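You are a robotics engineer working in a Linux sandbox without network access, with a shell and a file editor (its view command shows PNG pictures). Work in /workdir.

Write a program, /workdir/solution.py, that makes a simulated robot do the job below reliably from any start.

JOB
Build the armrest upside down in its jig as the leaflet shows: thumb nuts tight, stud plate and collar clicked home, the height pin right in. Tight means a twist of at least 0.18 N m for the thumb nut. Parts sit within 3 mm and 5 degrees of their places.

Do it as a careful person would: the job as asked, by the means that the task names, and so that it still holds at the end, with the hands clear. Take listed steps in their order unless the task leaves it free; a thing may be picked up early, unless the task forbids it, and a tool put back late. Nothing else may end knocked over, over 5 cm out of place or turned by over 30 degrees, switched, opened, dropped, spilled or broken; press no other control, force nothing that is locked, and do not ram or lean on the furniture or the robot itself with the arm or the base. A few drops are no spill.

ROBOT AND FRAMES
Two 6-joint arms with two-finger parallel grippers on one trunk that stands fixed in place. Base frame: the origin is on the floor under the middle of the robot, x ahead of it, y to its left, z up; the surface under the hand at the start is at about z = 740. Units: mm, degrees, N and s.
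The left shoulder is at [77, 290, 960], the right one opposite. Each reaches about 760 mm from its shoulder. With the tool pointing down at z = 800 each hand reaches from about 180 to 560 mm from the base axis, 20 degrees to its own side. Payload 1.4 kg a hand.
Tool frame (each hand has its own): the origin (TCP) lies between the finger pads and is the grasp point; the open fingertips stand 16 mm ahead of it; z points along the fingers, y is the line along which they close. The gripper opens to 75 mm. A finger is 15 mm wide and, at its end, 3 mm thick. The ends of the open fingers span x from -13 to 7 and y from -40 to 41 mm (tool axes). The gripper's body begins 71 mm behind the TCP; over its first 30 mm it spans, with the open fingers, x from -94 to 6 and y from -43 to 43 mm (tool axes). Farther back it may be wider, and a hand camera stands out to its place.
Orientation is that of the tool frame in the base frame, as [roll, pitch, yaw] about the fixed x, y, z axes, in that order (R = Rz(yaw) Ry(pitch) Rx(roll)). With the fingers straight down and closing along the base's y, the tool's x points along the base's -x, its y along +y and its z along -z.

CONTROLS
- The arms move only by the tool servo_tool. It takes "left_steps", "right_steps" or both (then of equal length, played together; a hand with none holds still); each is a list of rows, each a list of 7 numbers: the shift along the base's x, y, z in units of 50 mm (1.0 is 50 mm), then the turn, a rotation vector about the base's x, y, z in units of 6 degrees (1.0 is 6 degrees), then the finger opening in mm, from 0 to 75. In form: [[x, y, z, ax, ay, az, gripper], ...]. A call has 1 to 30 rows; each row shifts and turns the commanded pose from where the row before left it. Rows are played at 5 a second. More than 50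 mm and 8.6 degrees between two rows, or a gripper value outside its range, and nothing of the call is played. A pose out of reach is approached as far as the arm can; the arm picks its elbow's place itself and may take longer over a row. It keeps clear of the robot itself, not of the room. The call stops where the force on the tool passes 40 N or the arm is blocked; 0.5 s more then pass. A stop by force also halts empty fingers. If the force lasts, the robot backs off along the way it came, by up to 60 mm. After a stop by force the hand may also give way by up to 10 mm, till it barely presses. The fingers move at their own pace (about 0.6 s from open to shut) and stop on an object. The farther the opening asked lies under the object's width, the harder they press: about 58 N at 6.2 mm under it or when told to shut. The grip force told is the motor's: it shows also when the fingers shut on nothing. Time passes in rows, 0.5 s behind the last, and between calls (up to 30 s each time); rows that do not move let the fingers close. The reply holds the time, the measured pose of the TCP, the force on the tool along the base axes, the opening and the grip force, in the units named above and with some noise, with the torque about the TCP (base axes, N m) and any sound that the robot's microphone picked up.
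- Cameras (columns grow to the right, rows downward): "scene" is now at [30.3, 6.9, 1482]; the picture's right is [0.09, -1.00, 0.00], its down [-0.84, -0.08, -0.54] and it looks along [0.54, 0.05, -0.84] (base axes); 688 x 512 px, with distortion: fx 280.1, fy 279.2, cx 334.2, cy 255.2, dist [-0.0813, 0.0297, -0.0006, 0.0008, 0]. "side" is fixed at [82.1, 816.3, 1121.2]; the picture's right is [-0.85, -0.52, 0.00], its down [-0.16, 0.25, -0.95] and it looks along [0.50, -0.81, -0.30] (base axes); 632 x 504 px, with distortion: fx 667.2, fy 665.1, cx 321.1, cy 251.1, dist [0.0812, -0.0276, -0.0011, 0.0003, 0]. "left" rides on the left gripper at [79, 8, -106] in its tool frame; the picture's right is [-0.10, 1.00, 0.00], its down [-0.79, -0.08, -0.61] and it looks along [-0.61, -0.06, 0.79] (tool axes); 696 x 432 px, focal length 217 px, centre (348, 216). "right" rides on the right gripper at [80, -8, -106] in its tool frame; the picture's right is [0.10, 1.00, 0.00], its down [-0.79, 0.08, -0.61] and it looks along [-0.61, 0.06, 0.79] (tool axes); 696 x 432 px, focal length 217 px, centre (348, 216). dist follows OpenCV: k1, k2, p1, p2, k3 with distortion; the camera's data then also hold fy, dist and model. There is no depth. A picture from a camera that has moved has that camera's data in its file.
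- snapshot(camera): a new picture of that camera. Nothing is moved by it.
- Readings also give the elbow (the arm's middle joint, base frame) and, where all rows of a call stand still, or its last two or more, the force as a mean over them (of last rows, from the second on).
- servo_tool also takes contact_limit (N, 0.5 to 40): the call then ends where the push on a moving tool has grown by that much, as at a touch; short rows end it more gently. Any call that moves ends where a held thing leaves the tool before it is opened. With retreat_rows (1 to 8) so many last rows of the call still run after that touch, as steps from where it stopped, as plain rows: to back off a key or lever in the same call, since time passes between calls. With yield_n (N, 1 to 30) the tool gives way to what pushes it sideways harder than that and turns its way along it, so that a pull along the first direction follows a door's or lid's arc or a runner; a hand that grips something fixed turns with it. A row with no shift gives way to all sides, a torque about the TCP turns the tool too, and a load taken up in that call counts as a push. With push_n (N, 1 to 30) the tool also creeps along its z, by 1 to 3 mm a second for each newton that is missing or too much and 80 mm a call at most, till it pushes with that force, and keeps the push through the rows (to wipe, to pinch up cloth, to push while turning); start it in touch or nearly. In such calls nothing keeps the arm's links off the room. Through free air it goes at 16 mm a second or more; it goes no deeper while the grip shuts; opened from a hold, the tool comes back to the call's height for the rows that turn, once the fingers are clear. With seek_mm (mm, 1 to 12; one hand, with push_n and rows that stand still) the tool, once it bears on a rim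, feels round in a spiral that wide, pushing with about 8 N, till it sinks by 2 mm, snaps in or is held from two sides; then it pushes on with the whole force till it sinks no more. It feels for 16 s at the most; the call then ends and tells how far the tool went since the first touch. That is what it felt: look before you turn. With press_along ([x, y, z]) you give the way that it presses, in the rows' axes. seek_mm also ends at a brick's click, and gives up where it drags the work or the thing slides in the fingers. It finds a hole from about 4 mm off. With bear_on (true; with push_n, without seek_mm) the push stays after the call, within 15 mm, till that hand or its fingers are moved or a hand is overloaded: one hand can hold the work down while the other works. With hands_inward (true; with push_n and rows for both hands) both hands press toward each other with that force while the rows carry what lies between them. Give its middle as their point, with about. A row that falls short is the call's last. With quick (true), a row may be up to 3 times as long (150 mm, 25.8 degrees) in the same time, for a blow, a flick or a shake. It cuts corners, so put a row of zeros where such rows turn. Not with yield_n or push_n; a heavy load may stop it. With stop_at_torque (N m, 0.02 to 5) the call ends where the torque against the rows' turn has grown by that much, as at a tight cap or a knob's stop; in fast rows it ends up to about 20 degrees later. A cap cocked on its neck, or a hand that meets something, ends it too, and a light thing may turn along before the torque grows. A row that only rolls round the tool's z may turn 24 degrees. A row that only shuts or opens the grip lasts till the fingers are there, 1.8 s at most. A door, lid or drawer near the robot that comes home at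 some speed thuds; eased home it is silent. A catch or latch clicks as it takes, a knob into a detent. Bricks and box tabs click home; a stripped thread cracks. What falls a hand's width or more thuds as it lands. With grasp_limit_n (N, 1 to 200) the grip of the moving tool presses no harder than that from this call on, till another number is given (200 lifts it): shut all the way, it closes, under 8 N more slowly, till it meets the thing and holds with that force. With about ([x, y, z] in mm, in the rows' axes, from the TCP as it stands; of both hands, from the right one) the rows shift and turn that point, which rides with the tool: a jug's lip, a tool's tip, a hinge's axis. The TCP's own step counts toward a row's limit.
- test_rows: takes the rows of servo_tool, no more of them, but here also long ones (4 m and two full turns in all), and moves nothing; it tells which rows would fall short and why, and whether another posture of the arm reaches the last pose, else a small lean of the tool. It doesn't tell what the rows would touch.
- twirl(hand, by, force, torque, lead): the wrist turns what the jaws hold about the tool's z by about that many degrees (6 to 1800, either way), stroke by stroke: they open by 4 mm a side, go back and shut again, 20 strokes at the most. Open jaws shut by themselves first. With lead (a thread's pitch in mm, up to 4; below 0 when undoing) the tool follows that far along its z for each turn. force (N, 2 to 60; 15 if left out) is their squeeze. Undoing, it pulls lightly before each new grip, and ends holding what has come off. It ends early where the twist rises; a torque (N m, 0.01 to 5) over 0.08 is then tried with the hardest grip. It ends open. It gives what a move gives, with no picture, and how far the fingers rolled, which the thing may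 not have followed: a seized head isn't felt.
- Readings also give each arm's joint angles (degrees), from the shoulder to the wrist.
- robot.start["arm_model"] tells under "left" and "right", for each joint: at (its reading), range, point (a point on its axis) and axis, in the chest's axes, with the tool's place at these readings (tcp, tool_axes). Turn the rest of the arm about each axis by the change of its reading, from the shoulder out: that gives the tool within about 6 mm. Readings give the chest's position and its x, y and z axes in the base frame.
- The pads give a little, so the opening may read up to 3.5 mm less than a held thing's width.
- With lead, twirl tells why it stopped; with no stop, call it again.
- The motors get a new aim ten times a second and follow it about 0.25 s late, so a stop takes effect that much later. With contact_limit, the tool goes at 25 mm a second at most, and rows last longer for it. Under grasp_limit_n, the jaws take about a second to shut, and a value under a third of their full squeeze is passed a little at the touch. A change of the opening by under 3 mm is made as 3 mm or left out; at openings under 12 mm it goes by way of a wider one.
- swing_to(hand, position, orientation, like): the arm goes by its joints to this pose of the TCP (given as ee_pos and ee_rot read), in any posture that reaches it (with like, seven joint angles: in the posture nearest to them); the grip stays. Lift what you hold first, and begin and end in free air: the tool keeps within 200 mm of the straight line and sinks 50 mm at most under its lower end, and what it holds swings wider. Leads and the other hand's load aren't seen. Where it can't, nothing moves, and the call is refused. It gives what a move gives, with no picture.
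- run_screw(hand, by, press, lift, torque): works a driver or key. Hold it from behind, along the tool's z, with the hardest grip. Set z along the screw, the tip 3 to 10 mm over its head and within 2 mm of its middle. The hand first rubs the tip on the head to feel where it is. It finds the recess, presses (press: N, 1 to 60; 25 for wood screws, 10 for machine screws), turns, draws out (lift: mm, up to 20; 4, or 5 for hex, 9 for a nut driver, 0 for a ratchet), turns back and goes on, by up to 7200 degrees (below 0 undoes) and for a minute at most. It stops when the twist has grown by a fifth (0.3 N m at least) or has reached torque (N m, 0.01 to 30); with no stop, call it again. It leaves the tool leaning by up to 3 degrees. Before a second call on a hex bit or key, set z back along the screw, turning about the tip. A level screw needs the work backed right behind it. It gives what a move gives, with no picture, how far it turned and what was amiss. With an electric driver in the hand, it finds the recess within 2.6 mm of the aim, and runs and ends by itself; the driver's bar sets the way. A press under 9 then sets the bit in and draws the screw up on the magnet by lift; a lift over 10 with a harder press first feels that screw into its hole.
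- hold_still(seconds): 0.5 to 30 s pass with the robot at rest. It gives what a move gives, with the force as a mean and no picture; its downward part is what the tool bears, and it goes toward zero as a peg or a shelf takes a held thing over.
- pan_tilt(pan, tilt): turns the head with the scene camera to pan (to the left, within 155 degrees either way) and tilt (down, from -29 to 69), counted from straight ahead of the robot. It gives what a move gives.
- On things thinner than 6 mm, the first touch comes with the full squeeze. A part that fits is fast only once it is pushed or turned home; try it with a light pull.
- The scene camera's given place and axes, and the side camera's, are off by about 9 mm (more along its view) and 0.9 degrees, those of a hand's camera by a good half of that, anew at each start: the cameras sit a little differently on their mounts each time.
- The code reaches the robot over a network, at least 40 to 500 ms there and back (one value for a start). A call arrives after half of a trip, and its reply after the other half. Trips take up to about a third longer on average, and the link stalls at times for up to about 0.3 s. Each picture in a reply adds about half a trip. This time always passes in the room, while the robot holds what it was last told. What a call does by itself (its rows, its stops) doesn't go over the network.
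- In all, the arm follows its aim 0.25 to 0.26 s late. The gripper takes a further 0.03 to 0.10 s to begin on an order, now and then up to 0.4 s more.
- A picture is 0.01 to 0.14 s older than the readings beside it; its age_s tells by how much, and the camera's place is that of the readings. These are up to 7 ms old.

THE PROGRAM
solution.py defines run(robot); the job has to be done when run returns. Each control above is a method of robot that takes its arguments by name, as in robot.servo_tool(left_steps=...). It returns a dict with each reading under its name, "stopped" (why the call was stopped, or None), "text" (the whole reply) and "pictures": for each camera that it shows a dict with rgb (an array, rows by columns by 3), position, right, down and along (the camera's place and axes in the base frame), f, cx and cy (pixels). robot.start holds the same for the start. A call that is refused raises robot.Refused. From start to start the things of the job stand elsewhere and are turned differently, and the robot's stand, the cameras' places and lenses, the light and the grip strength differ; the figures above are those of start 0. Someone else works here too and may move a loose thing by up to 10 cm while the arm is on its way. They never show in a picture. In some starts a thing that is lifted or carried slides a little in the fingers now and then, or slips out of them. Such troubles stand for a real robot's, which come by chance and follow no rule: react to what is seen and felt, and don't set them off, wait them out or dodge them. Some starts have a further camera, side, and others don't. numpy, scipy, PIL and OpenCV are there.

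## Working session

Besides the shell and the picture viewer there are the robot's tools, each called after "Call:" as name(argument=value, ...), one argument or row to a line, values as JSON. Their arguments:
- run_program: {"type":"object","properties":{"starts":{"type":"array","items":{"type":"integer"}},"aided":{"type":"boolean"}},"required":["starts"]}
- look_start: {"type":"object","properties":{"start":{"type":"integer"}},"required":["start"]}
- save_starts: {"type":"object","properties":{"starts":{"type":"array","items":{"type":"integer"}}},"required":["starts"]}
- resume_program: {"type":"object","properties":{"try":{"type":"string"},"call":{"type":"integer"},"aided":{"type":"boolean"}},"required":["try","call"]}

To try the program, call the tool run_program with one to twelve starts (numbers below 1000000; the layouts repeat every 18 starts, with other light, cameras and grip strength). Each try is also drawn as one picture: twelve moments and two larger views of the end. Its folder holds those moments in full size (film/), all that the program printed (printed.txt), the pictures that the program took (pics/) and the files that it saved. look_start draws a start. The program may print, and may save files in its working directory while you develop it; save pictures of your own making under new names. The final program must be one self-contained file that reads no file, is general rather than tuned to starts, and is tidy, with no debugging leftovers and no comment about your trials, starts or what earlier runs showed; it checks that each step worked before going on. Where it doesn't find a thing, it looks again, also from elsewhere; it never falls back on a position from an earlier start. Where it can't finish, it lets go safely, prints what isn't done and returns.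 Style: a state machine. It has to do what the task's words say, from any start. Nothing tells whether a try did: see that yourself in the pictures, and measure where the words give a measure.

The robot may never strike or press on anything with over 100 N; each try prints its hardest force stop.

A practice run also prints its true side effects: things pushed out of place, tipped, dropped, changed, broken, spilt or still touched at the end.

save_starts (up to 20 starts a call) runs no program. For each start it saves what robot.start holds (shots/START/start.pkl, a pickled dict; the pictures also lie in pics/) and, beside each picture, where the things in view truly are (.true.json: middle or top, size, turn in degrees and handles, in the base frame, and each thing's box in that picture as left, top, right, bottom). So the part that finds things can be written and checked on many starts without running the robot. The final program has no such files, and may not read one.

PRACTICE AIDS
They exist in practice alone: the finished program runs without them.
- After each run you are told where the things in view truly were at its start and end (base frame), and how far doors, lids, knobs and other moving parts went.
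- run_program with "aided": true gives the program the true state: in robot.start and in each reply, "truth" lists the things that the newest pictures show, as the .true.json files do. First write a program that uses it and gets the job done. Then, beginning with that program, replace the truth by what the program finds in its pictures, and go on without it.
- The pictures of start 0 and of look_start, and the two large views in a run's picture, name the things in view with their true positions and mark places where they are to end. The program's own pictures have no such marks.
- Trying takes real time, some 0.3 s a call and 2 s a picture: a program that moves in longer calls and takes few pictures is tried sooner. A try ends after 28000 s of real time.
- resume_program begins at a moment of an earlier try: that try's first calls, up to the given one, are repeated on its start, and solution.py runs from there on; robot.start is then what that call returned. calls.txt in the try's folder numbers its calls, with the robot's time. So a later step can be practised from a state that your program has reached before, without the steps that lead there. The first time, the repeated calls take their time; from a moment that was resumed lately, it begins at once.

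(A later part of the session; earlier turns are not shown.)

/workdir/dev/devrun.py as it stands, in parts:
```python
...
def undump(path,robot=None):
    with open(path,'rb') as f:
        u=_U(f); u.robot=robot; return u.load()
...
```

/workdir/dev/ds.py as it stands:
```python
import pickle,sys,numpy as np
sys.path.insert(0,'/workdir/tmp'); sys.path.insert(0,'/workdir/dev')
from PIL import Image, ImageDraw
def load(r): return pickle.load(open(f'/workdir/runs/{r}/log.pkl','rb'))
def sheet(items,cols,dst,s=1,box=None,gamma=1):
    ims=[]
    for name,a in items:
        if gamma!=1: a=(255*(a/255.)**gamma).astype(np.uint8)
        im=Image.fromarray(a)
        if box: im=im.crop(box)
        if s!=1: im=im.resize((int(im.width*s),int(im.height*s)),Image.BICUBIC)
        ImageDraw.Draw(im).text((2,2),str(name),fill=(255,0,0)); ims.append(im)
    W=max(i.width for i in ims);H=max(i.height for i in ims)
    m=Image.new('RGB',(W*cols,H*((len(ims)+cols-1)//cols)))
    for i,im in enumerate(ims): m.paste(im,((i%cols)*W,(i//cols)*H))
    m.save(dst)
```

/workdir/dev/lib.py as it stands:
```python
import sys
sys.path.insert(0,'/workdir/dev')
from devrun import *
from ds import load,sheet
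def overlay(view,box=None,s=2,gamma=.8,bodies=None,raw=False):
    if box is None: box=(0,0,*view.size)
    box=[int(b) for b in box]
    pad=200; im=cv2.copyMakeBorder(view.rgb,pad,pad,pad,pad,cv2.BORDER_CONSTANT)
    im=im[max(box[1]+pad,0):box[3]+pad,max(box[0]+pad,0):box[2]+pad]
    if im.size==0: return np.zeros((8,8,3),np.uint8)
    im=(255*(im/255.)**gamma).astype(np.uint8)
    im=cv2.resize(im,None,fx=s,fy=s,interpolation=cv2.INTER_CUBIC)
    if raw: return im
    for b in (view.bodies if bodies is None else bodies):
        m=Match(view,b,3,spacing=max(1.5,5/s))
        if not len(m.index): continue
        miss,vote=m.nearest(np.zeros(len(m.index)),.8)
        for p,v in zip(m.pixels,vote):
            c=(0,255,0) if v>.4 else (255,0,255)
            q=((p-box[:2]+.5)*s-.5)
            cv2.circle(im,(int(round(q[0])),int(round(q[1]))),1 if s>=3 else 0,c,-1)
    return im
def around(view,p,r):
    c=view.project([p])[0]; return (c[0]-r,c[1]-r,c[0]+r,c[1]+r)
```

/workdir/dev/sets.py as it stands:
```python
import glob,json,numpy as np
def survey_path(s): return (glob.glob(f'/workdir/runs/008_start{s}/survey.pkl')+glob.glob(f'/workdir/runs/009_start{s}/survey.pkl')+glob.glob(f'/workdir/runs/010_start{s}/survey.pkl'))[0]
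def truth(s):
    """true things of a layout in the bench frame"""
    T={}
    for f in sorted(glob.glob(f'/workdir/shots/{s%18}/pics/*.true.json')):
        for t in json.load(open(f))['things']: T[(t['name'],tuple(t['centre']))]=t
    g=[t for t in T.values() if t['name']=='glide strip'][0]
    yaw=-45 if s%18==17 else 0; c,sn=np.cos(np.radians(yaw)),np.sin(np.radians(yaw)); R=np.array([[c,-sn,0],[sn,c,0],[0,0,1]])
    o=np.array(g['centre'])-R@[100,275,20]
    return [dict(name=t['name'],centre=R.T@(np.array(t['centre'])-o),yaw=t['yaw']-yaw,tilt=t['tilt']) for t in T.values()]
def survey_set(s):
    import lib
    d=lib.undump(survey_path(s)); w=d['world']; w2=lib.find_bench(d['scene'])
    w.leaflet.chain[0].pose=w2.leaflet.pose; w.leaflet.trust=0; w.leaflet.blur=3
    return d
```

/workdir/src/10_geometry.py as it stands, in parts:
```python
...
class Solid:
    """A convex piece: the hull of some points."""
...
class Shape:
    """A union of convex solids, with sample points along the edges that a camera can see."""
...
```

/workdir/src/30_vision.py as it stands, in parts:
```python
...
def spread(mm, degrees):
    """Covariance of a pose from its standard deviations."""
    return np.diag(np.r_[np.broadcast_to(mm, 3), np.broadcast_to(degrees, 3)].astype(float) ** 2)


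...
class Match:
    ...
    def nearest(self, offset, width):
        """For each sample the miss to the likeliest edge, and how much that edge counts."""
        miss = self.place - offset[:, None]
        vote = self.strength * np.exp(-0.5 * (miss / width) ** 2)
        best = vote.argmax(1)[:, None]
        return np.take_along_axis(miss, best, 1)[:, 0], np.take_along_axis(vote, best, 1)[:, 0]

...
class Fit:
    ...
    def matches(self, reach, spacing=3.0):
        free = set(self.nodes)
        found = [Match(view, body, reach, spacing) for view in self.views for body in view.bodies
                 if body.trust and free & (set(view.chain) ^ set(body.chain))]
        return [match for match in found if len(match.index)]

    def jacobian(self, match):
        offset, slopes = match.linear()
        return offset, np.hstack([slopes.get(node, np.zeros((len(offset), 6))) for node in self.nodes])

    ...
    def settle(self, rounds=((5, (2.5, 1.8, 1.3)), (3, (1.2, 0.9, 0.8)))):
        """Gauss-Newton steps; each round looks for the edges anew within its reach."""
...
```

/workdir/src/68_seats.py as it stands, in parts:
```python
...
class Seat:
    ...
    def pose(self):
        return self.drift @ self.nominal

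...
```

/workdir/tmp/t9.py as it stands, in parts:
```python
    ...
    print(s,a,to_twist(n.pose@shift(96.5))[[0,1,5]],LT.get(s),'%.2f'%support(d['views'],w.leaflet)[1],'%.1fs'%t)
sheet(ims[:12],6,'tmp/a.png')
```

Call:
resume_program(
  try="011_start14",
  call=56,
  aided=true,
)

```text
start 14: the program ran to its end; ended at 239 s after 87 calls; force stops 1, the hardest at 41 N; side effects: none; picture: runs/012_start14/film.png
truly, at the start (base frame, mm): arm pad middle [349.0, -16.0, 753.0], turned -88.0 degrees; glide strip middle [608.0, 275.0, 760.0], turned -91.0 degrees; arm column middle [511.0, 267.0, 796.0], turned 98.0 degrees; spacer middle [627.0, -344.0, 752.0], turned -172.0 degrees; slide liner middle [523.0, -201.0, 768.0], turned -41.0 degrees; spacer middle [474.0, -228.0, 752.0], turned 82.0 degrees; slide liner middle [595.0, -216.0, 768.0], turned -91.0 degrees; seat bracket middle [561.0, -368.0, 753.0], turned -1.0 degrees; height pin middle [593.0, -275.0, 770.0], turned -90.0 degrees; stud plate middle [429.0, 279.0, 772.0], turned -89.0 degrees; thumb nut middle [425.0, -241.0, 760.0], turned -142.0 degrees; thumb nut middle [413.0, -375.0, 760.0], turned -90.0 degrees; column collar middle [471.0, -309.0, 759.0], turned -93.0 degrees
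truly, at the end (base frame, mm): arm pad middle [349.0, -16.0, 753.0], turned -88.0 degrees; glide strip middle [608.0, 275.0, 760.0], turned -91.0 degrees; arm column middle [511.0, 267.0, 796.0], turned 98.0 degrees; spacer middle [627.0, -344.0, 752.0], turned -172.0 degrees; slide liner middle [523.0, -201.0, 768.0], turned -41.0 degrees; spacer middle [474.0, -228.0, 752.0], turned 82.0 degrees; slide liner middle [595.0, -216.0, 768.0], turned -91.0 degrees; seat bracket middle [561.0, -368.0, 753.0], turned -1.0 degrees; height pin middle [593.0, -275.0, 770.0], turned -90.0 degrees; stud plate middle [429.0, 279.0, 772.0], turned -89.0 degrees; thumb nut middle [425.0, -241.0, 760.0], turned -142.0 degrees; thumb nut middle [413.0, -375.0, 760.0], turned -90.0 degrees; column collar middle [471.0, -309.0, 759.0], turned -93.0 degrees; lever paddle middle [473.0, 574.0, 768.0], turned 90.0 degrees; height lever middle [413.0, 595.0, 771.0], turned 180.0 degrees; spring guide middle [543.0, 500.0, 756.0], turned -90.0 degrees
```

```bash
cd /workdir; grep -v "look left\|look right" runs/012_start14/log.txt | cut -c1-230 | grep -v "servo . 3 \[ 0.   0.  -1.5" | grep -v "^right_\|^left_joint\|^left_el\|^chest\|^head\|joints allow" | head -120
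```

```text
[  57    136     0]     servo l 1 [0. 0. 0. 0. 0. 0.] g 30.0  -> [247.1 386.2 968.5] F [1.7 0.5 1.1] T [-0.03 -0.01  0.02] gap 29.9 0.0 
[  58    140     1]     servo l 16 [ 231.89 -288.62 -173.36   -1.27   -1.41  -21.1 ] g 30.0  -> [478.   97.9 797.5] F [-3.5  2.5  0.4] T [ 0.01  0.   -0.05] gap 29.9 0.0 
[  60    142     1]     servo l 2 [  0.58  -0.05 -26.9   -0.36   0.33   0.12] g 30.0  -> [476.9  96.9 781.6] F [ 2.9  1.6 19. ] T [-0.28  0.05 -0.04] gap 29.9 0.0 
[  61    142     1]     servo l 1 [  2.44   1.9  -11.14   0.37  -0.73   0.09] g 30.0  -> [474.6  98.  778. ] F [ 2.6  2.9 29. ] T [-0.41  0.11  0.02] gap 29.9 0.1 
[  62    144     1]     servo l 1 [ 3.91 -1.   -7.54  0.9  -1.4  -0.15] g 30.0  -> [473.   98.1 773.5] F [ 0.3  4.7 31.3] T [-0.5   0.07  0.07] gap 29.7 0.1 
[  63    145     1]     servo l 1 [ 5.46 -1.18 -3.03  0.01 -1.55  0.04] g 30.0  -> [472.8  98.1 773.1] F [-0.4  4.3 35. ] T [-0.53  0.15  0.  ] gap 29.7 0.0 
[  66    147     1] tip z [22.18 22.18] read 772.9228950344379 [2.62, 4.23, 37.56]
[  68    149     2] LOOK left FAILED
[  68    149     2] tip z [24.21 24.14] read 775.289228857364 [3.31, 3.99, 40.39]
[  70    151     2] tip z [11.67 11.41] read 773.5667919509233 [-0.11, 0.74, 1.2]
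[  72    153     2] tip z [9.76 9.51] read 771.8025926701009 [0.17, 0.34, 1.76]
[  74    155     2] tip z [7.61 7.33] read 769.5403680587798 [-2.87, 1.82, 1.42]
[  76    157     3] tip z [6.99 6.72] read 768.6883269724685 [-0.06, 0.18, 1.83]
[  78    159     3] tip z [6.93 6.7 ] read 768.4649595588045 [3.7, -1.3, 6.21]
[  80    161     3] tip z [6.94 6.68] read 768.1813768792313 [-3.22, 2.42, 5.92]
[  82    163     3] tip z [6.99 6.76] read 768.0966533141802 [3.44, 0.48, 9.32]
[  84    165     3] tip z [6.94 6.69] read 767.4768294102545 [-2.14, 2.15, 9.88]
[  86    167     4] tip z [6.94 6.69] read 767.1246224154975 [-1.41, 2.24, 12.18]
[  88    169     4] tip z [6.97 6.72] read 766.8873669517696 [0.73, 1.56, 13.75]
[  90    171     4] tip z [6.94 6.66] read 766.4790633153332 [-2.14, 2.59, 14.63]
[  92    173     4] tip z [6.98 6.7 ] read 766.239139614859 [-1.28, 1.98, 16.22]
[  93    175     4]     servo l 1 [ 5.9  -4.78  8.47 -0.19 -1.42  0.03] g 30.0  -> [471.6  98.6 767.9] F [-3.6  3.   6.3] T [-0.16  0.   -0.01] gap 29.7 0.2 stops so far: 1, the hardest at 41 N
[  95    176     5]     servo l 1 [ 5.25 -3.79  1.16 -0.44 -0.93  0.25] g 30.0  -> [472.3  98.4 768.4] F [-6.2  5.7  4.3] T [-0.12 -0.02 -0.03] gap 29.7 0.0 stops so far: 1, the hardest at 41 N
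[  96    178     5]     servo l 1 [ 4.77 -2.81  0.27 -1.21 -1.27  0.48] g 30.0  -> [472.4  98.5 768.4] F [-2.7  3.3  5.8] T [-0.09  0.   -0.04] gap 29.7 0.2 stops so far: 1, the hardest at 41 N
[  97    179     5]     servo l 1 [ 5.83 -1.82  0.84 -0.56 -1.04  0.25] g 30.0  -> [473.9  98.2 768.4] F [-8.2  5.7  3.4] T [-0.07 -0.02 -0.11] gap 29.7 0.0 stops so far: 1, the hardest at 41 N
[  98    180     5]     servo l 1 [ 3.82 -1.29  0.31 -0.52 -0.95  0.36] g 30.0  -> [474.2  98.3 768.5] F [-9.   5.7  3.6] T [-0.05  0.02 -0.08] gap 29.7 0.1 stops so far: 1, the hardest at 41 N
[  99    181     5]     servo l 6 [  0.   0. -18.   0.   0.   0.] g 30.0 {'contact_limit': 5} -> [472.5  99.6 769.3] F [-1.5  1.3  0.7] T [ 0.05  0.02 -0.03] gap 29.9 0.0 stops so far: 1, the hardest at 41 N | stopped in row 2 (le
[  99    181     5] time: 180.9
left_ee_pos: [472.5, 99.6, 769.3]
left_ee_rot: [-178.9, -0.3, -176.9]
left_contact_force: [-1.5, 1.3, 0.7]
left_torque: [0.05, 0.02, -0.03]
left_finger_gap: 29.9
left_grip_force: 0.0
stops so far: 1, the hardest at 41 N
stopped in row 2 (left hand): the force on the tool changed by as much as was asked; the commanded pose now lies on the row's line, as far along as the tool got
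[ 100    184     5]     servo l 10 [0. 0. 0. 0. 0. 0.] g 30.0 {'push_n': 20} -> [472.3  99.4 765.8] F [ 2.4  0.9 20.9] T [-0.26 -0.18  0.04] gap 29.7 0.1 stops so far: 1, the hardest at 41 N
[ 100    184     5] time: 183.7
left_ee_pos: [472.3, 99.4, 765.8]
left_ee_rot: [-178.7, -0.5, -176.8]
left_contact_force: [2.4, 0.9, 20.9]
left_mean force: [1.43, 1.83, 16.99]
left_torque: [-0.26, -0.18, 0.04]
left_finger_gap: 29.7
left_grip_force: 0.1
stops so far: 1, the hardest at 41 N
[ 101    185     5]     servo l 3 [0. 0. 0. 0. 0. 0.] g 30.0  -> [472.3  99.4 765.8] F [ 2.9  1.3 20.5] T [-0.22 -0.15  0.05] gap 29.7 0.1 stops so far: 1, the hardest at 41 N
[ 101    185     5] time: 185.0
left_ee_pos: [472.3, 99.4, 765.8]
left_ee_rot: [-178.7, -0.5, -176.8]
left_contact_force: [2.9, 1.3, 20.5]
left_mean force: [2.73, 1.86, 20.24]
left_torque: [-0.22, -0.15, 0.05]
left_finger_gap: 29.7
left_grip_force: 0.1
stops so far: 1, the hardest at 41 N
[ 102    187     5]     servo l 4 [ 6.   -1.99 35.66 -0.39 -1.24  0.39] g 30.0  -> [480.4  97.  784.5] F [-3.   1.5 -0.3] T [-0.02  0.01 -0.05] gap 29.9 0.1 stops so far: 1, the hardest at 41 N
[ 103    191     5]     servo l 17 [-234.8   289.55  183.94    1.38    1.24   21.52] g 30.0  -> [246.5 384.9 971.1] F [2.1 1.1 1.2] T [0.01 0.   0.  ] gap 29.9 0.1 stops so far: 1, the hardest at 41 N
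[ 104    192     5]     servo r 1 [0. 0. 0. 0. 0. 0.] g 0.0  -> [ 246.9 -312.4  988.8] F [ 0.2 -0.3  0.8] T [0. 0. 0.] gap 0.0 43.4 stops so far: 1, the hardest at 41 N
[ 105    196     5]     servo r 14 [ 235.    221.61 -188.12    5.21  -17.02    2.58] g 0.0  -> [478.3 -91.9 801.7] F [-2.2 -0.8  1.5] T [0.   0.05 0.01] gap 0.0 43.2 stops so far: 1, the hardest at 41 N
[ 107    198     5]     servo r 2 [  3.33   2.6  -27.12  -0.44  -0.05  -0.05] g 0.0  -> [481.8 -89.1 775.5] F [-5.2 -1.8  2.4] T [-0.01  0.03  0.02] gap 0.0 43.0 stops so far: 1, the hardest at 41 N
[ 110    200     5] tip z [ 7.5  11.43] read 774.4592174078888 [-4.08, -2.46, 5.6]
[ 112    202     5] tip z [ 7.48 11.39] read 774.2342471391113 [-4.47, -2.64, 7.85]
[ 114    204     6] tip z [ 7.48 11.39] read 773.7730166727303 [-4.65, -2.18, 10.51]
[ 116    206     6] tip z [ 7.47 11.37] read 773.3028296938069 [-3.68, -1.46, 13.49]
[ 118    208     6] tip z [ 7.48 11.38] read 772.9569097627417 [-3.35, -1.55, 15.9]
[ 120    210     6] tip z [ 7.47 11.38] read 772.7144254707879 [-5.03, -2.33, 17.25]
[ 122    212     6] tip z [ 7.48 11.39] read 772.2702151485295 [-4.99, -2.49, 19.05]
[ 124    214     6] tip z [ 7.48 11.37] read 771.6949117138478 [-7.03, -3.01, 21.49]
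[ 126    216     7] tip z [ 7.46 11.34] read 771.2248329713359 [-7.33, -3.19, 24.2]
[ 128    218     7] tip z [ 7.45 11.34] read 770.8848713229415 [-6.89, -2.99, 27.11]
[ 130    220     7] tip z [ 7.45 11.34] read 770.5451065161785 [-7.07, -2.95, 29.16]
[ 132    222     7] tip z [ 7.44 11.34] read 769.1502164560578 [-5.7, -2.35, 31.06]
[ 134    224     7] tip z [ 7.43 11.34] read 768.481645310844 [-5.81, -1.96, 31.02]
[ 136    226     8] tip z [ 7.42 11.35] read 766.3345444416586 [-7.11, -2.67, 30.98]
[ 137    228     8]     servo r 1 [ 0.54 -0.45  6.63  0.94 -0.17 -0.41] g 0.0  -> [482.3 -91.6 771.3] F [-5.4 -1.9 27.2] T [-0.21  0.27  0.  ] gap 0.0 43.6 stops so far: 1, the hardest at 41 N
[ 139    230     8]     servo r 6 [  0.   0. -18.   0.   0.   0.] g 0.0 {'contact_limit': 5} -> [480.9 -92.8 774.3] F [-4.2 -0.4  7.1] T [-0.05  0.09  0.02] gap 0.0 43.5 stops so far: 1, the hardest at 41 N | stopped in row 3 (rig
[ 139    230     8] time: 229.5
left_ee_pos: [246.1, 385.0, 970.8]
left_ee_rot: [-179.7, 0.6, -154.3]
left_contact_force: [0.7, -0.4, 0.0]
left_torque: [0.03, -0.03, 0.0]
left_finger_gap: 29.9
left_grip_force: 0.0
stops so far: 1, the hardest at 41 N
stopped in row 3 (right hand): the force on the tool changed by as much as was asked; the commanded pose now lies on the row's line, as far along as the tool got
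[ 140    232     8]     servo r 10 [0. 0. 0. 0. 0. 0.] g 0.0 {'push_n': 20} -> [481.3 -93.2 771.6] F [-6.5 -1.7 20.3] T [-0.11  0.15 -0.06] gap 0.0 43.2 stops so far: 1, the hardest at 41 N
[ 140    232     8] time: 232.3
left_ee_pos: [246.1, 385.0, 970.8]
left_ee_rot: [-179.7, 0.6, -154.3]
left_contact_force: [0.3, -0.1, -0.5]
left_mean force: [-0.11, 0.0, 0.04]
left_torque: [0.0, 0.02, 0.0]
left_finger_gap: 29.9
left_grip_force: 0.2
stops so far: 1, the hardest at 41 N
[ 141    234     8]     servo r 3 [0. 0. 0. 0. 0. 0.] g 0.0  -> [481.3 -93.2 771.6] F [-6.7 -2.7 20.7] T [-0.13  0.14 -0.04] gap 0.0 43.2 stops so far: 1, the hardest at 41 N
[ 141    234     8] time: 233.7
left_ee_pos: [246.1, 385.0, 970.8]
left_ee_rot: [-179.7, 0.6, -154.3]
left_contact_force: [0.4, 0.5, -0.6]
left_mean force: [0.37, 0.02, -0.28]
left_torque: [-0.01, -0.03, -0.02]
left_finger_gap: 29.9
left_grip_force: 0.0
stops so far: 1, the hardest at 41 N
[ 142    235     8]     servo r 4 [ 0.85  2.62 34.54  1.29 -1.43 -0.26] g 0.0  -> [485.7 -88.4 793.8] F [ 0.2  0.  -1.3] T [-0.02 -0.03  0.  ] gap 0.0 43.6 stops so far: 1, the hardest at 41 N
[ 143    239     8]     servo r 14 [-237.48 -228.07  193.87   -4.92   17.44   -3.32] g 0.0  -> [ 248.5 -317.1  992.3] F [ 0.2  0.5 -0.4] T [-0.02 -0.02  0.03] gap 0.0 43.4 stops so far: 1, the hardest at 41 N
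```

```bash
cd /workdir; cat > tmp/v.py <<'EOF'
import sys,glob; sys.path.insert(0,'dev')
from lib import *
# usage: v.py run n[,n..] [scale] [x0,y0,x1,y1] [raw]
run=glob.glob(f'runs/{sys.argv[1]}*')[0]; s=float(sys.argv[3]) if len(sys.argv)>3 else 1
box=eval(sys.argv[4]) if len(sys.argv)>4 and sys.argv[4]!='-' else None
ims=[]
for n in sys.argv[2].split(','):
    v=undump(f'{run}/views/{int(n):04d}.pkl')
    for raw in ([True,False] if 'both' in sys.argv else ['raw' in sys.argv]):
        im=overlay(v,box,s,raw=raw).copy(); cv2.putText(im,n,(4,14),0,.5,(255,255,0),1); ims.append(im)
cols=max(1,min(len(ims),1500//ims[0].shape[1]))
while len(ims)%cols: ims.append(0*ims[0])
cv2.imwrite('tmp/a.png',np.vstack([np.hstack(ims[i:i+cols]) for i in range(0,len(ims),cols)])[...,::-1])
EOF
timeout 60 python tmp/v.py 012 114 3 230,130,470,320 both
```

```text
(no output)
```

View /workdir/tmp/a.png

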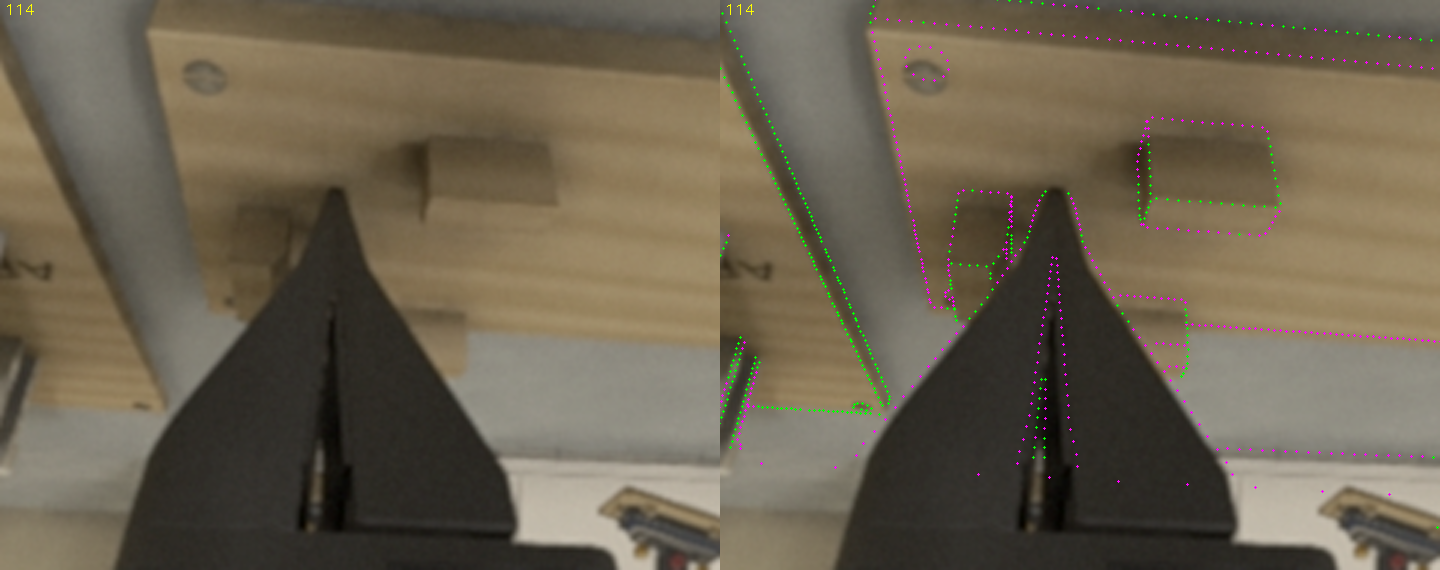

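```bash
cd /workdir; grep "look\|LOOK" runs/012_start14/log.txt | cut -c1-170 | sed -n '1,4p;18,24p'; grep "look\|LOOK" runs/011_start14/log.txt | cut -c1-170; timeout 60 python tmp/v.py 012 106,108,59,76 1
```

```text
[  59    140     1] look left q0.64 miss [-0.18 -0.43  0.03 -0.13  0.01  0.1 ] sd [0.04 0.07 0.05 0.01 0.04 0.01]
[  64    145     1] look left q0.62 miss [ -4.73   0.1  -12.11   0.77  -1.26  -0.21] sd [0.03 0.07 0.06 0.02 0.04 0.01]
[  66    147     1] look left q0.62 miss [-0.34  0.26 -1.06  0.05 -0.09 -0.03] sd [0.03 0.06 0.06 0.02 0.04 0.01]
[  68    149     2] LOOK left FAILED
[ 106    196     5] look right q0.54 miss [-0.31 -0.55 -1.54 -0.24 -0.22 -0.  ] sd [0.06 0.08 0.07 0.02 0.05 0.02]
[ 108    198     5] look right q0.52 miss [-0.07 -0.98 -0.38  0.09  0.04  0.11] sd [0.05 0.07 0.07 0.02 0.05 0.02]
[ 110    200     5] look right q0.52 miss [ 0.18 -0.41 -0.08  0.04 -0.04  0.06] sd [0.05 0.07 0.07 0.02 0.05 0.02]
[ 112    202     5] look right q0.52 miss [ 0.17  0.07 -0.29 -0.06  0.03 -0.  ] sd [0.05 0.07 0.07 0.02 0.05 0.02]
[ 114    204     6] look right q0.51 miss [ 0.18 -0.08 -0.41 -0.02 -0.04  0.02] sd [0.05 0.07 0.07 0.02 0.05 0.02]
[ 116    206     6] look right q0.52 miss [ 0.14  0.05 -0.43 -0.01 -0.01  0.05] sd [0.05 0.07 0.07 0.02 0.05 0.02]
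[ 118    208     6] look right q0.52 miss [ 0.02  0.02 -0.33  0.01  0.01  0.04] sd [0.05 0.07 0.07 0.02 0.05 0.02]
[  17     21     2] look right q0.53 miss [  7.3  -17.98  -0.04   1.78   5.1   -2.03] sd [0.41 0.34 0.41 0.1  0.15 0.05]
[  19     24     2] look right q0.59 miss [ 3.   -5.98 -2.73  0.19  1.35 -0.41] sd [0.39 0.27 0.23 0.07 0.13 0.05]
[  22     31     2] look left q0.68 miss [  1.99 -15.57  -0.99  -1.61   0.67   4.34] sd [0.6  0.37 0.61 0.13 0.23 0.05]
[  24     34     3] look right q0.62 miss [-2.77  2.98 -3.93 -0.25  0.17 -0.22] sd [0.45 0.38 0.44 0.06 0.14 0.04]
[  26     38     3] look right q0.48 miss [-1.41 -2.02 -1.07 -0.7  -0.45  0.15] sd [0.49 0.7  0.77 0.2  0.2  0.1 ]
[  28     43     3] look left q0.64 miss [ 1.48 -0.38  0.42 -0.08  0.36 -0.19] sd [0.51 0.42 0.7  0.14 0.13 0.06]
[  30     46     4] look right q0.47 miss [-0.34 -0.26 -1.82 -0.67  0.1  -0.19] sd [0.56 0.49 0.34 0.15 0.15 0.08]
[  32     50     4] look right q0.53 miss [ 5.61 -2.64  1.14  0.04  0.17 -0.41] sd [0.57 0.42 0.43 0.12 0.14 0.11]
[  35     58     5] look left q0.82 miss [ 0.26  0.03  0.03  0.42 -0.05  0.15] sd [0.67 1.34 0.88 0.33 0.26 0.14]
[  37     63     5] look left q0.78 miss [-0.57  0.31  0.93 -0.39  0.32  0.29] sd [0.49 0.76 0.68 0.21 0.18 0.12]
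[  39     67     5] look left q0.64 miss [-0.18  0.82  2.04 -0.35 -0.12 -0.05] sd [0.47 0.57 0.48 0.09 0.1  0.08]
[  42     73     6] look right q0.54 miss [-0.95 -1.46 -0.51 -0.41  0.09  0.25] sd [0.49 0.66 1.06 0.18 0.2  0.1 ]
[  44     77     6] LOOK right FAILED
[  46     81     6] look right q0.52 miss [ 1.17  0.58 -0.25 -0.69  0.69  0.4 ] sd [0.42 0.31 0.55 0.18 0.21 0.1 ]
[  48     84     7] look right q0.64 miss [-0.08  1.84 -0.6  -0.11  0.42  0.13] sd [0.49 0.39 0.54 0.14 0.14 0.07]
[  50     88     7] look left q0.72 miss [-0.6  -0.82  0.29  0.28  0.1   0.1 ] sd [0.41 0.76 0.97 0.26 0.12 0.07]
[  52     95     8] look right q0.59 miss [ 0.09 -2.23 -0.7   0.13 -0.15  0.2 ] sd [0.8  0.76 1.15 0.25 0.32 0.15]
[  54     99     8] look right q0.52 miss [ 2.8  -2.68 -0.36  0.11 -0.02  0.13] sd [0.55 0.32 0.6  0.13 0.16 0.09]
```

View /workdir/tmp/a.png

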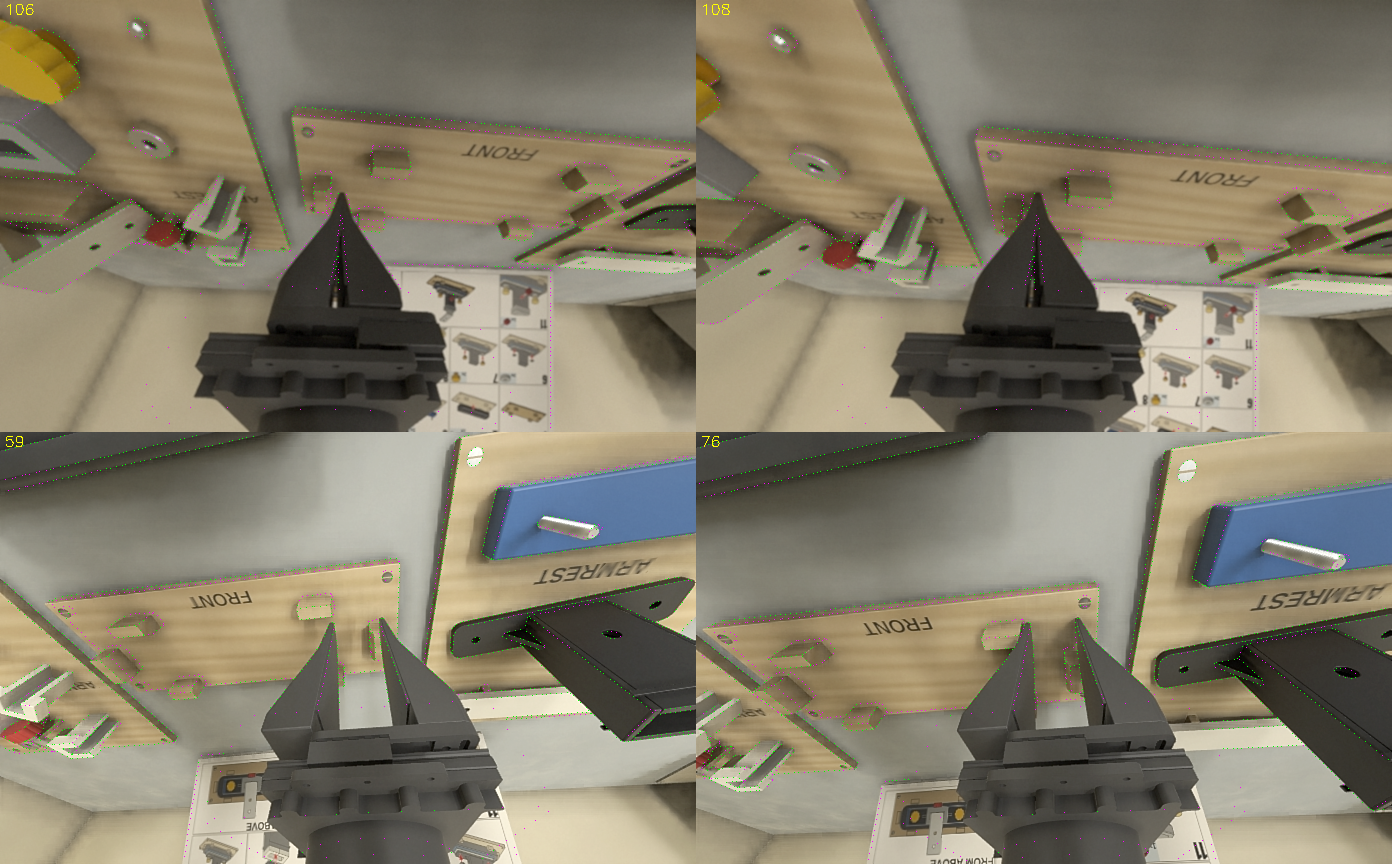

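```bash
cd /workdir; cat dev/par.json | tr -d ' \n' | cut -c1-1600; echo; sed -n 1,30p dev/pmodels.py | cut -c1-260; timeout 60 python tmp/v.py 012 76 4 120,140,420,270 both
```

```text
{"jx":-7.2274369136440715,"jy":0.0,"jw":52.396226940583226,"jl":135.0,"th":8.0,"si":8.814206171784662,"sr":4.132654395785092,"lx0":-120.0,"lx1":150.0,"ly0":165.0,"ly1":385.0,"rx0":-120.0,"rx1":150.0,"ry0":-405.0,"ry1":-165.0,"bi":29.76205036445034,"bei":110.64229212713815,"bt":11.933362978209654,"bw":11.92065045439396,"by":72.0,"bh":28.00815055493201,"bc":22.616709539822388,"bch":2.872504805927579,"bew":13.92446833276124,"kx0":20.18136251917281,"kx1":60.214496440591326,"ky0":-385.0,"ky1":-315.0,"kz":42.00427289659886,"ksl":39.22052857980127,"ksw":13.10902653015001,"pegx":-95.01104071015664,"pegy":-375.0,"pegd":60.0,"pegr":2.6580122931952888,"pegh":12.77021831295511,"padr":18.039083697387266,"recl":180.03922549870947,"recw":39.3677426054604,"recd":5.87236781610909,"plt":14.149653783782066,"plr":0.7869478640097802,"stx":66.0,"stz":48.0,"str":2.750354913256821,"gsr":5.175400155288364,"gsh":3.6794738064538124,"cbt":6.013932606752479,"cbr":8.595959689694173,"ctl":55.376897372870374,"ctw":29.316077572613374,"cil":48.20958923142388,"ciw":22.083215558419493,"chz":42.38417108478889,"chr":3.935132848719461,"cgl":43.96651587532636,"cgh":30.01799666552365,"cgw":2.1114933145089356,"cbh":3.355469672333338,"spr":11.0,"sph":3.312509257567032,"nkr":13.183004443257934,"nkz":11.84335571143121,"nbr":6.879413070497952,"nhr":3.3534177771725964,"lfh":9.435543905691759,"lbl":23.11706960727607,"lbw":20.969063416632753,"lsl":19.392169343530725,"lsw":13.117105298700027,"csl":41.46191221153924,"csw":15.351855642295282,"cr":2.589476130314928,"btt":11.737190099400369,"bft":8.137760330424445,"bang":14.0,

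from lib import *
PAR=dict(jx=-5.,jy=0.,jw=52.,jl=135.,th=8.,si=9.,sr=4.,
 lx0=-121.,lx1=149.,ly0=165.,ly1=385.,rx0=-121.,rx1=149.,ry0=-405.,ry1=-165.,
 bi=29.8,bei=110.8,bt=10.,bw=12.,by=73.,bh=24.,bc=16.,bch=3.,bew=12.,
 kx0=25.,kx1=61.,ky0=-388.,ky1=-322.,kz=38.,ksl=40.,ksw=12.,
 pegx=-92.,pegy=-375.,pegd=60.,pegr=2.5,pegh=16.,
 # parts
 padr=18.,recl=179.,recw=39.,recd=8.,
 plt=16.,plr=2.,stx=65.,stz=48.,str=3.,
 gsr=5.,gsh=3.7,
 cbt=6.,cbr=6.,ctl=56.,ctw=30.,cil=48.,ciw=22.,chz=44.,chr=4.5,cgl=44.,cgh=26.,cgw=2.,cbh=3.7,
 spr=11.,sph=3.7,
 nkr=12.6,nkz=12.,nbr=6.5,nhr=3.,
 lfh=6.,lbl=23.5,lbw=21.,lsl=19.5,lsw=11.,
 csl=40.,csw=12.,cr=3.,
 btt=10.,bft=10.,bang=14.,bh1=12.,bh2=32.,bhr=4.5,bf1=45.,bf2=75.,bfr=3.5,bfl=90.,btl=115.,
 phl=14.,phr=11.8,psr=4.,
)
import json,os
if os.path.exists('/workdir/dev/par.json'): PAR.update(json.load(open('/workdir/dev/par.json')))
class NS:
    def __init__(s,d): s.__dict__.update(d)
def board(x0,x1,y0,y1,p):
    return [box((x0,x1),(y0,y1),(0,p.th))],[rim((x,y,p.th+.2),Z,p.sr) for x in (x0+p.si,x1-p.si) for y in (y0+p.si,y1-p.si)]
def m_bench(p):
    S,R=[],[]
    for a in ((p.jx-p.jw,p.jx+p.jw,-p.jl,p.jl),(p.lx0,p.lx1,p.ly0,p.ly1),(p.rx0,p.rx1,p.ry0,p.ry1)):
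        s,r=board(*a,p); S+=s;R+=r
    def blk(i,w): return np.array([(u,v,z) for v in (-w,w) for u,z in ((i,p.th),(i,p.bc),(i+p.bch,p.bh),(i+p.bt,p.bh),(i+p.bt,p.th))])
    for sx in (1,-1):
```

View /workdir/tmp/a.png

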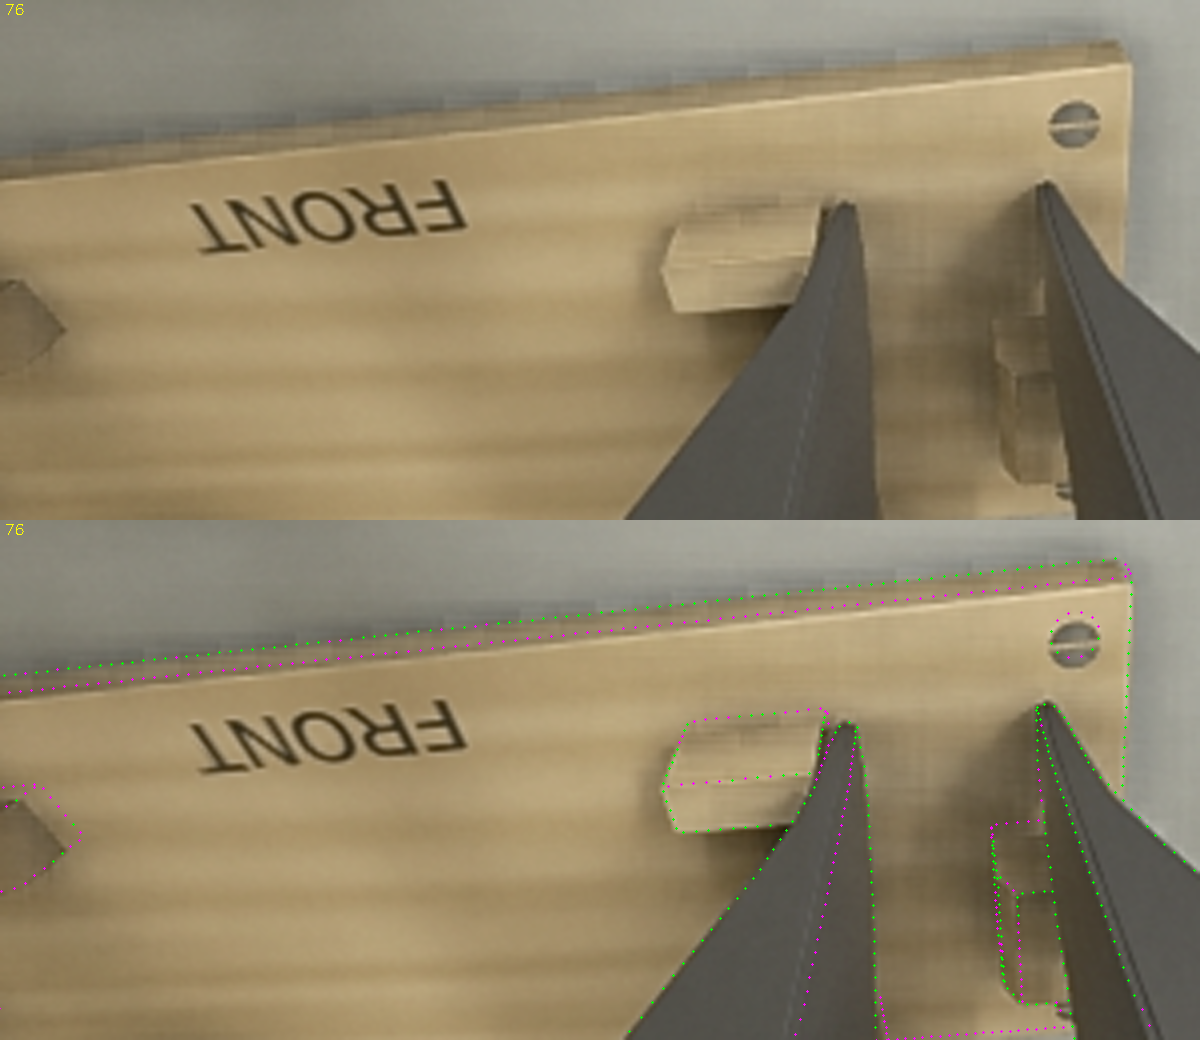

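```bash
cd /workdir; cat > dev/refit.py <<'EOF'
"""Parametric refit of one shape over many views (tool poses marginalised)."""
from lib import *
def refit(make,par,free,views,pick,rounds=((8,3),(6,2),(4,1.3),(3,1.),(3,.8)),nodes=lambda v:[]):
    par=dict(par)
    for reach,width in rounds:
        shape=make(par); d=[]
        for k in free:
            s2=make({**par,k:par[k]+1e-3}); assert len(s2.corners)==len(shape.corners); d.append((s2.corners-shape.corners)/1e-3)
        d=np.array(d); H=np.eye(len(free))*0.05; g=np.zeros(len(free)); tot=np.zeros(2)
        for v in views:
            for b in v.bodies:
                if pick(b): b.shape=shape
            ns=[v.chain[0]]+nodes(v)
            for n in ns: n.cov=spread(3,1)
            fit=Fit([v],ns); fit.settle(((4,(1.5,1.)),))
            n=6*len(ns); A=np.zeros((n+len(free),)*2); A[:n,:n]=fit.prior_info; r=np.zeros(len(A))
            for m in fit.matches(reach):
                off,J=fit.jacobian(m); miss,vote=m.nearest(off,width); w=vote*m.weight/6
                P=np.zeros((len(off),len(free)))
                if m.body.shape is shape:
                    e=shape.ends[m.index]; sh=shape.share[m.index][None,:,None]
                    mv=(d[:,e[:,0]]*(1-sh)+d[:,e[:,1]]*sh)@(inv(v.pose)@m.body.pose)[:3,:3].T
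                    P=np.einsum('pnk,nk->np',mv,m.push); tot+=[m.weight@vote,m.weight.sum()]
                J=np.c_[J,P]; A+=J.T@(w[:,None]*J); r+=J.T@(w*miss)
            K=A[n:,:n]@np.linalg.inv(A[:n,:n]); H+=A[n:,n:]-K@A[:n,n:]; g+=r[n:]-K@r[:n]
        step=np.linalg.solve(H,g); sd=np.sqrt(np.diag(np.linalg.inv(H)))
        for k,s in zip(free,step): par[k]+=s
        print('share %.3f'%(tot[0]/tot[1]),' '.join('%s=%.2f'%(k,par[k]) for k in free),flush=True)
    print('sd',' '.join('%s=%.2f'%x for x in zip(free,sd)))
    return par
EOF
cat > tmp/r1.py <<'EOF'
import sys; sys.path.insert(0,'dev')
from refit import *
from sets import *
import types
def make(p):
    p=types.SimpleNamespace(**p)
    B=[((p.jx0,p.jx1),(-p.jl,p.jl),p.jt),((-120,150),(165,385),8),((-120,150),(-405,-165),8)]
    S=[box(xs,ys,(0,t),'wood') for xs,ys,t in B]
    R=[rim((x,y,t+.2),Z,4.1) for xs,ys,t in B for x in np.add(xs,(p.si,-p.si)) for y in np.add(ys,(p.si,-p.si))]
    def blk(i,w): return np.array([(u,v,z) for v in (-w,w) for u,z in ((i,p.jt),(i,p.bc),(i+p.bch,p.bh),(i+p.bt,p.bh),(i+p.bt,p.jt))])
    for s in (1,-1):
        S+=[Solid(blk(p.bi,p.bw)*[s,1,1]+[p.nx,y,0],'wood') for y in (p.by,-p.by)]
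        S.append(Solid(blk(p.bei,p.bew)[:,[1,0,2]]*[1,s,1]+[p.nx,0,0],'wood'))
    S+=BENCH.solids[9:]
    return Shape(S,R)
par=dict(jx0=-60,jx1=60,jl=135,jt=12,si=8.8,bc=22.6,bch=2.9,bh=28,bt=12,bi=29.8,bw=12,by=72,bei=110.7,bew=14,nx=0)
views=[undump(f) for f in sorted(glob.glob('runs/012_start14/views/*.pkl'))[::4]]
for s in (2,4,7,11,12,14,16,17):
    d=undump(f'tmp/found{s}.pkl'); ss=survey_set(s)
    for v in ss['views']:
        if np.linalg.norm(v.pose[:2,3])<260:
            v.bodies+=[p.body for p in d['world'].parts]; views.append(v)
print(len(views))
bs=set(id(b) for v in views for b in v.bodies if b.shape is BENCH)
refit(make,par,list(par),views,lambda b:id(b) in bs)
for i,k in enumerate((0,6,12,20)): cv2.imwrite(f'tmp/c{i}.png',overlay(views[k],around(views[k],(0,0,10),150),2)[...,::-1])
cv2.imwrite('tmp/a.png',np.vstack([np.hstack([cv2.imread(f'tmp/c{i}.png')[:600,:600] for i in r]) for r in ((0,1),(2,3))]))
EOF
timeout 500 python tmp/r1.py
```

```text
61
share 0.773 jx0=-59.65 jx1=58.84 jl=134.70 jt=11.62 si=8.77 bc=22.05 bch=2.56 bh=28.05 bt=11.76 bi=29.87 bw=11.83 by=71.89 bei=110.78 bew=13.87 nx=0.08
share 0.758 jx0=-59.65 jx1=58.21 jl=134.70 jt=11.53 si=8.80 bc=22.21 bch=2.50 bh=27.99 bt=11.68 bi=29.98 bw=11.86 by=71.91 bei=110.85 bew=13.88 nx=0.16
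share 0.724 jx0=-59.68 jx1=57.85 jl=134.73 jt=11.53 si=8.84 bc=22.22 bch=2.56 bh=27.94 bt=11.72 bi=29.97 bw=11.89 by=71.95 bei=110.82 bew=13.89 nx=0.21
share 0.697 jx0=-59.71 jx1=57.56 jl=134.75 jt=11.55 si=8.86 bc=22.31 bch=2.61 bh=27.91 bt=11.76 bi=29.95 bw=11.91 by=71.97 bei=110.82 bew=13.89 nx=0.25
share 0.670 jx0=-59.73 jx1=57.33 jl=134.77 jt=11.56 si=8.88 bc=22.48 bch=2.63 bh=27.88 bt=11.78 bi=29.94 bw=11.93 by=71.99 bei=110.82 bew=13.90 nx=0.27
sd jx0=0.02 jx1=0.09 jl=0.03 jt=0.04 si=0.04 bc=0.33 bch=0.06 bh=0.04 bt=0.05 bi=0.05 bw=0.03 by=0.04 bei=0.05 bew=0.05 nx=0.03Traceback (most recent call last):
  File "/workdir/tmp/r1.py", line 27, in <module>
    cv2.imwrite('tmp/a.png',np.vstack([np.hstack([cv2.imread(f'tmp/c{i}.png')[:600,:600] for i in r]) for r in ((0,1),(2,3))]))
                                       ~~~~~~~~~^^^^^^^^^^^^^^^^^^^^^^^^^^^^^^^^^^^^^^^^^^^^^^^^^^^^^
    return _nx.concatenate(arrs, 1, dtype=dtype, casting=casting)
           ~~~~~~~~~~~~~~~^^^^^^^^^^^^^^^^^^^^^^^^^^^^^^^^^^^^^^^
ValueError: all the input array dimensions except for the concatenation axis must match exactly, but along dimension 0, the array at index 0 has size 246 and the array at index 1 has size 600
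```

View /workdir/tmp/a.png

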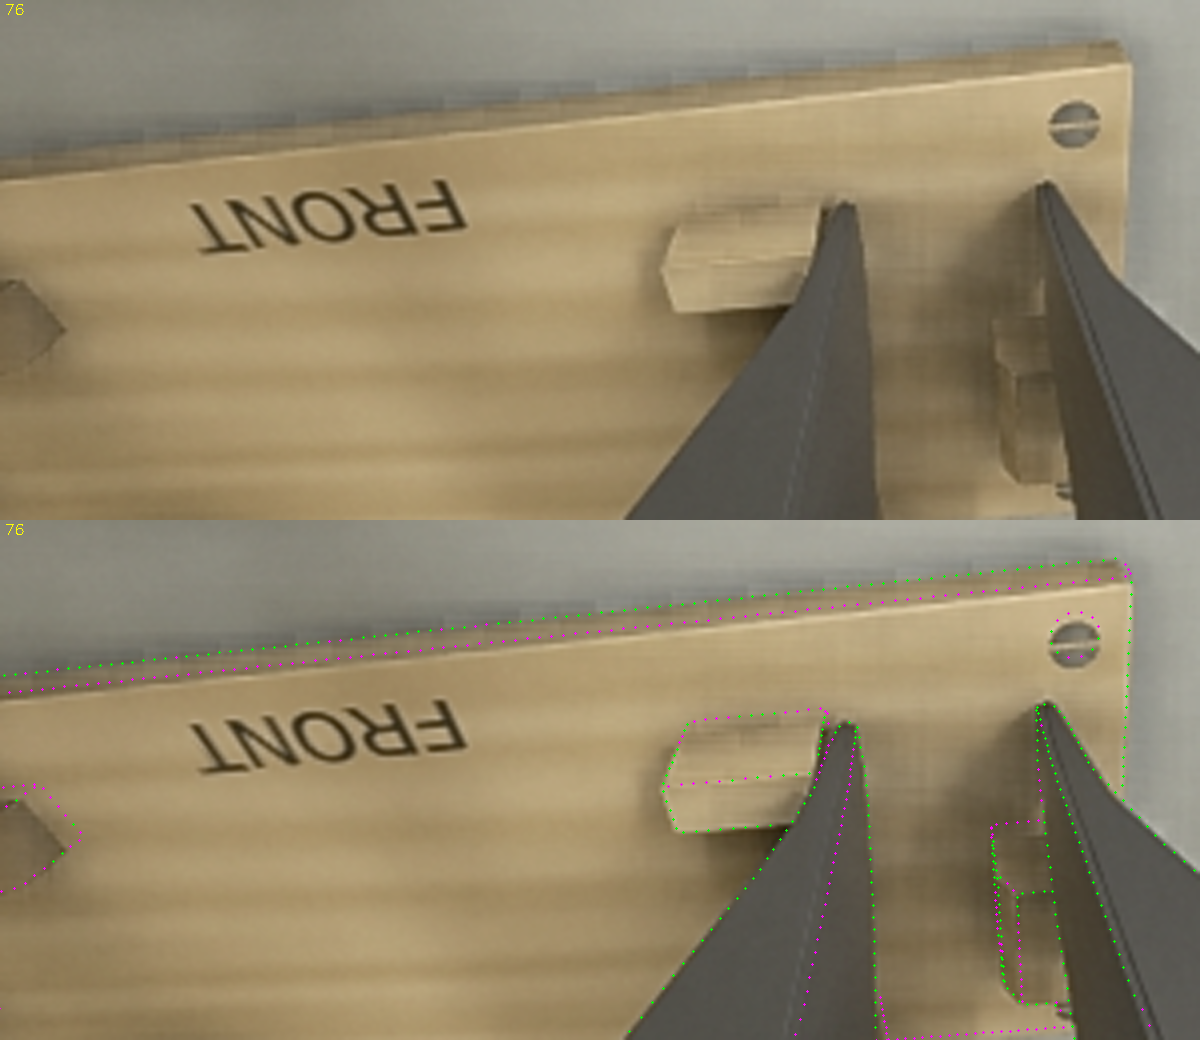

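```bash
cd /workdir; cat > tmp/r2.py <<'EOF'
exec(open('tmp/r1.py').read().split("bs=set")[0])
sh=make(par); ims=[]
for v in views:
    for b in v.bodies:
        if b.shape is BENCH: b.shape=sh
best=sorted(views,key=lambda v:np.linalg.norm(v.pose[:3,3]-[90,0,100]))[:6]
for v in best:
    v.chain[0].cov=spread(2,1); Fit([v],[v.chain[0]]).settle(); print(v.pose[:3,3])
    ims.append(cv2.resize(overlay(v,around(v,(40,0,10),110),3),(480,480)))
cv2.imwrite('tmp/a.png',np.vstack([np.hstack(ims[:3]),np.hstack(ims[3:])])[...,::-1])
EOF
timeout 500 python tmp/r2.py
```

```text
61
[ 141.35 -121.82  225.1 ]
[-39.47  85.37 213.2 ]
[ 40.23 -15.26 286.77]
[ 55.01  41.48 291.23]
[ 17.83  35.59 288.37]
[183.88 -61.03 273.12]
```

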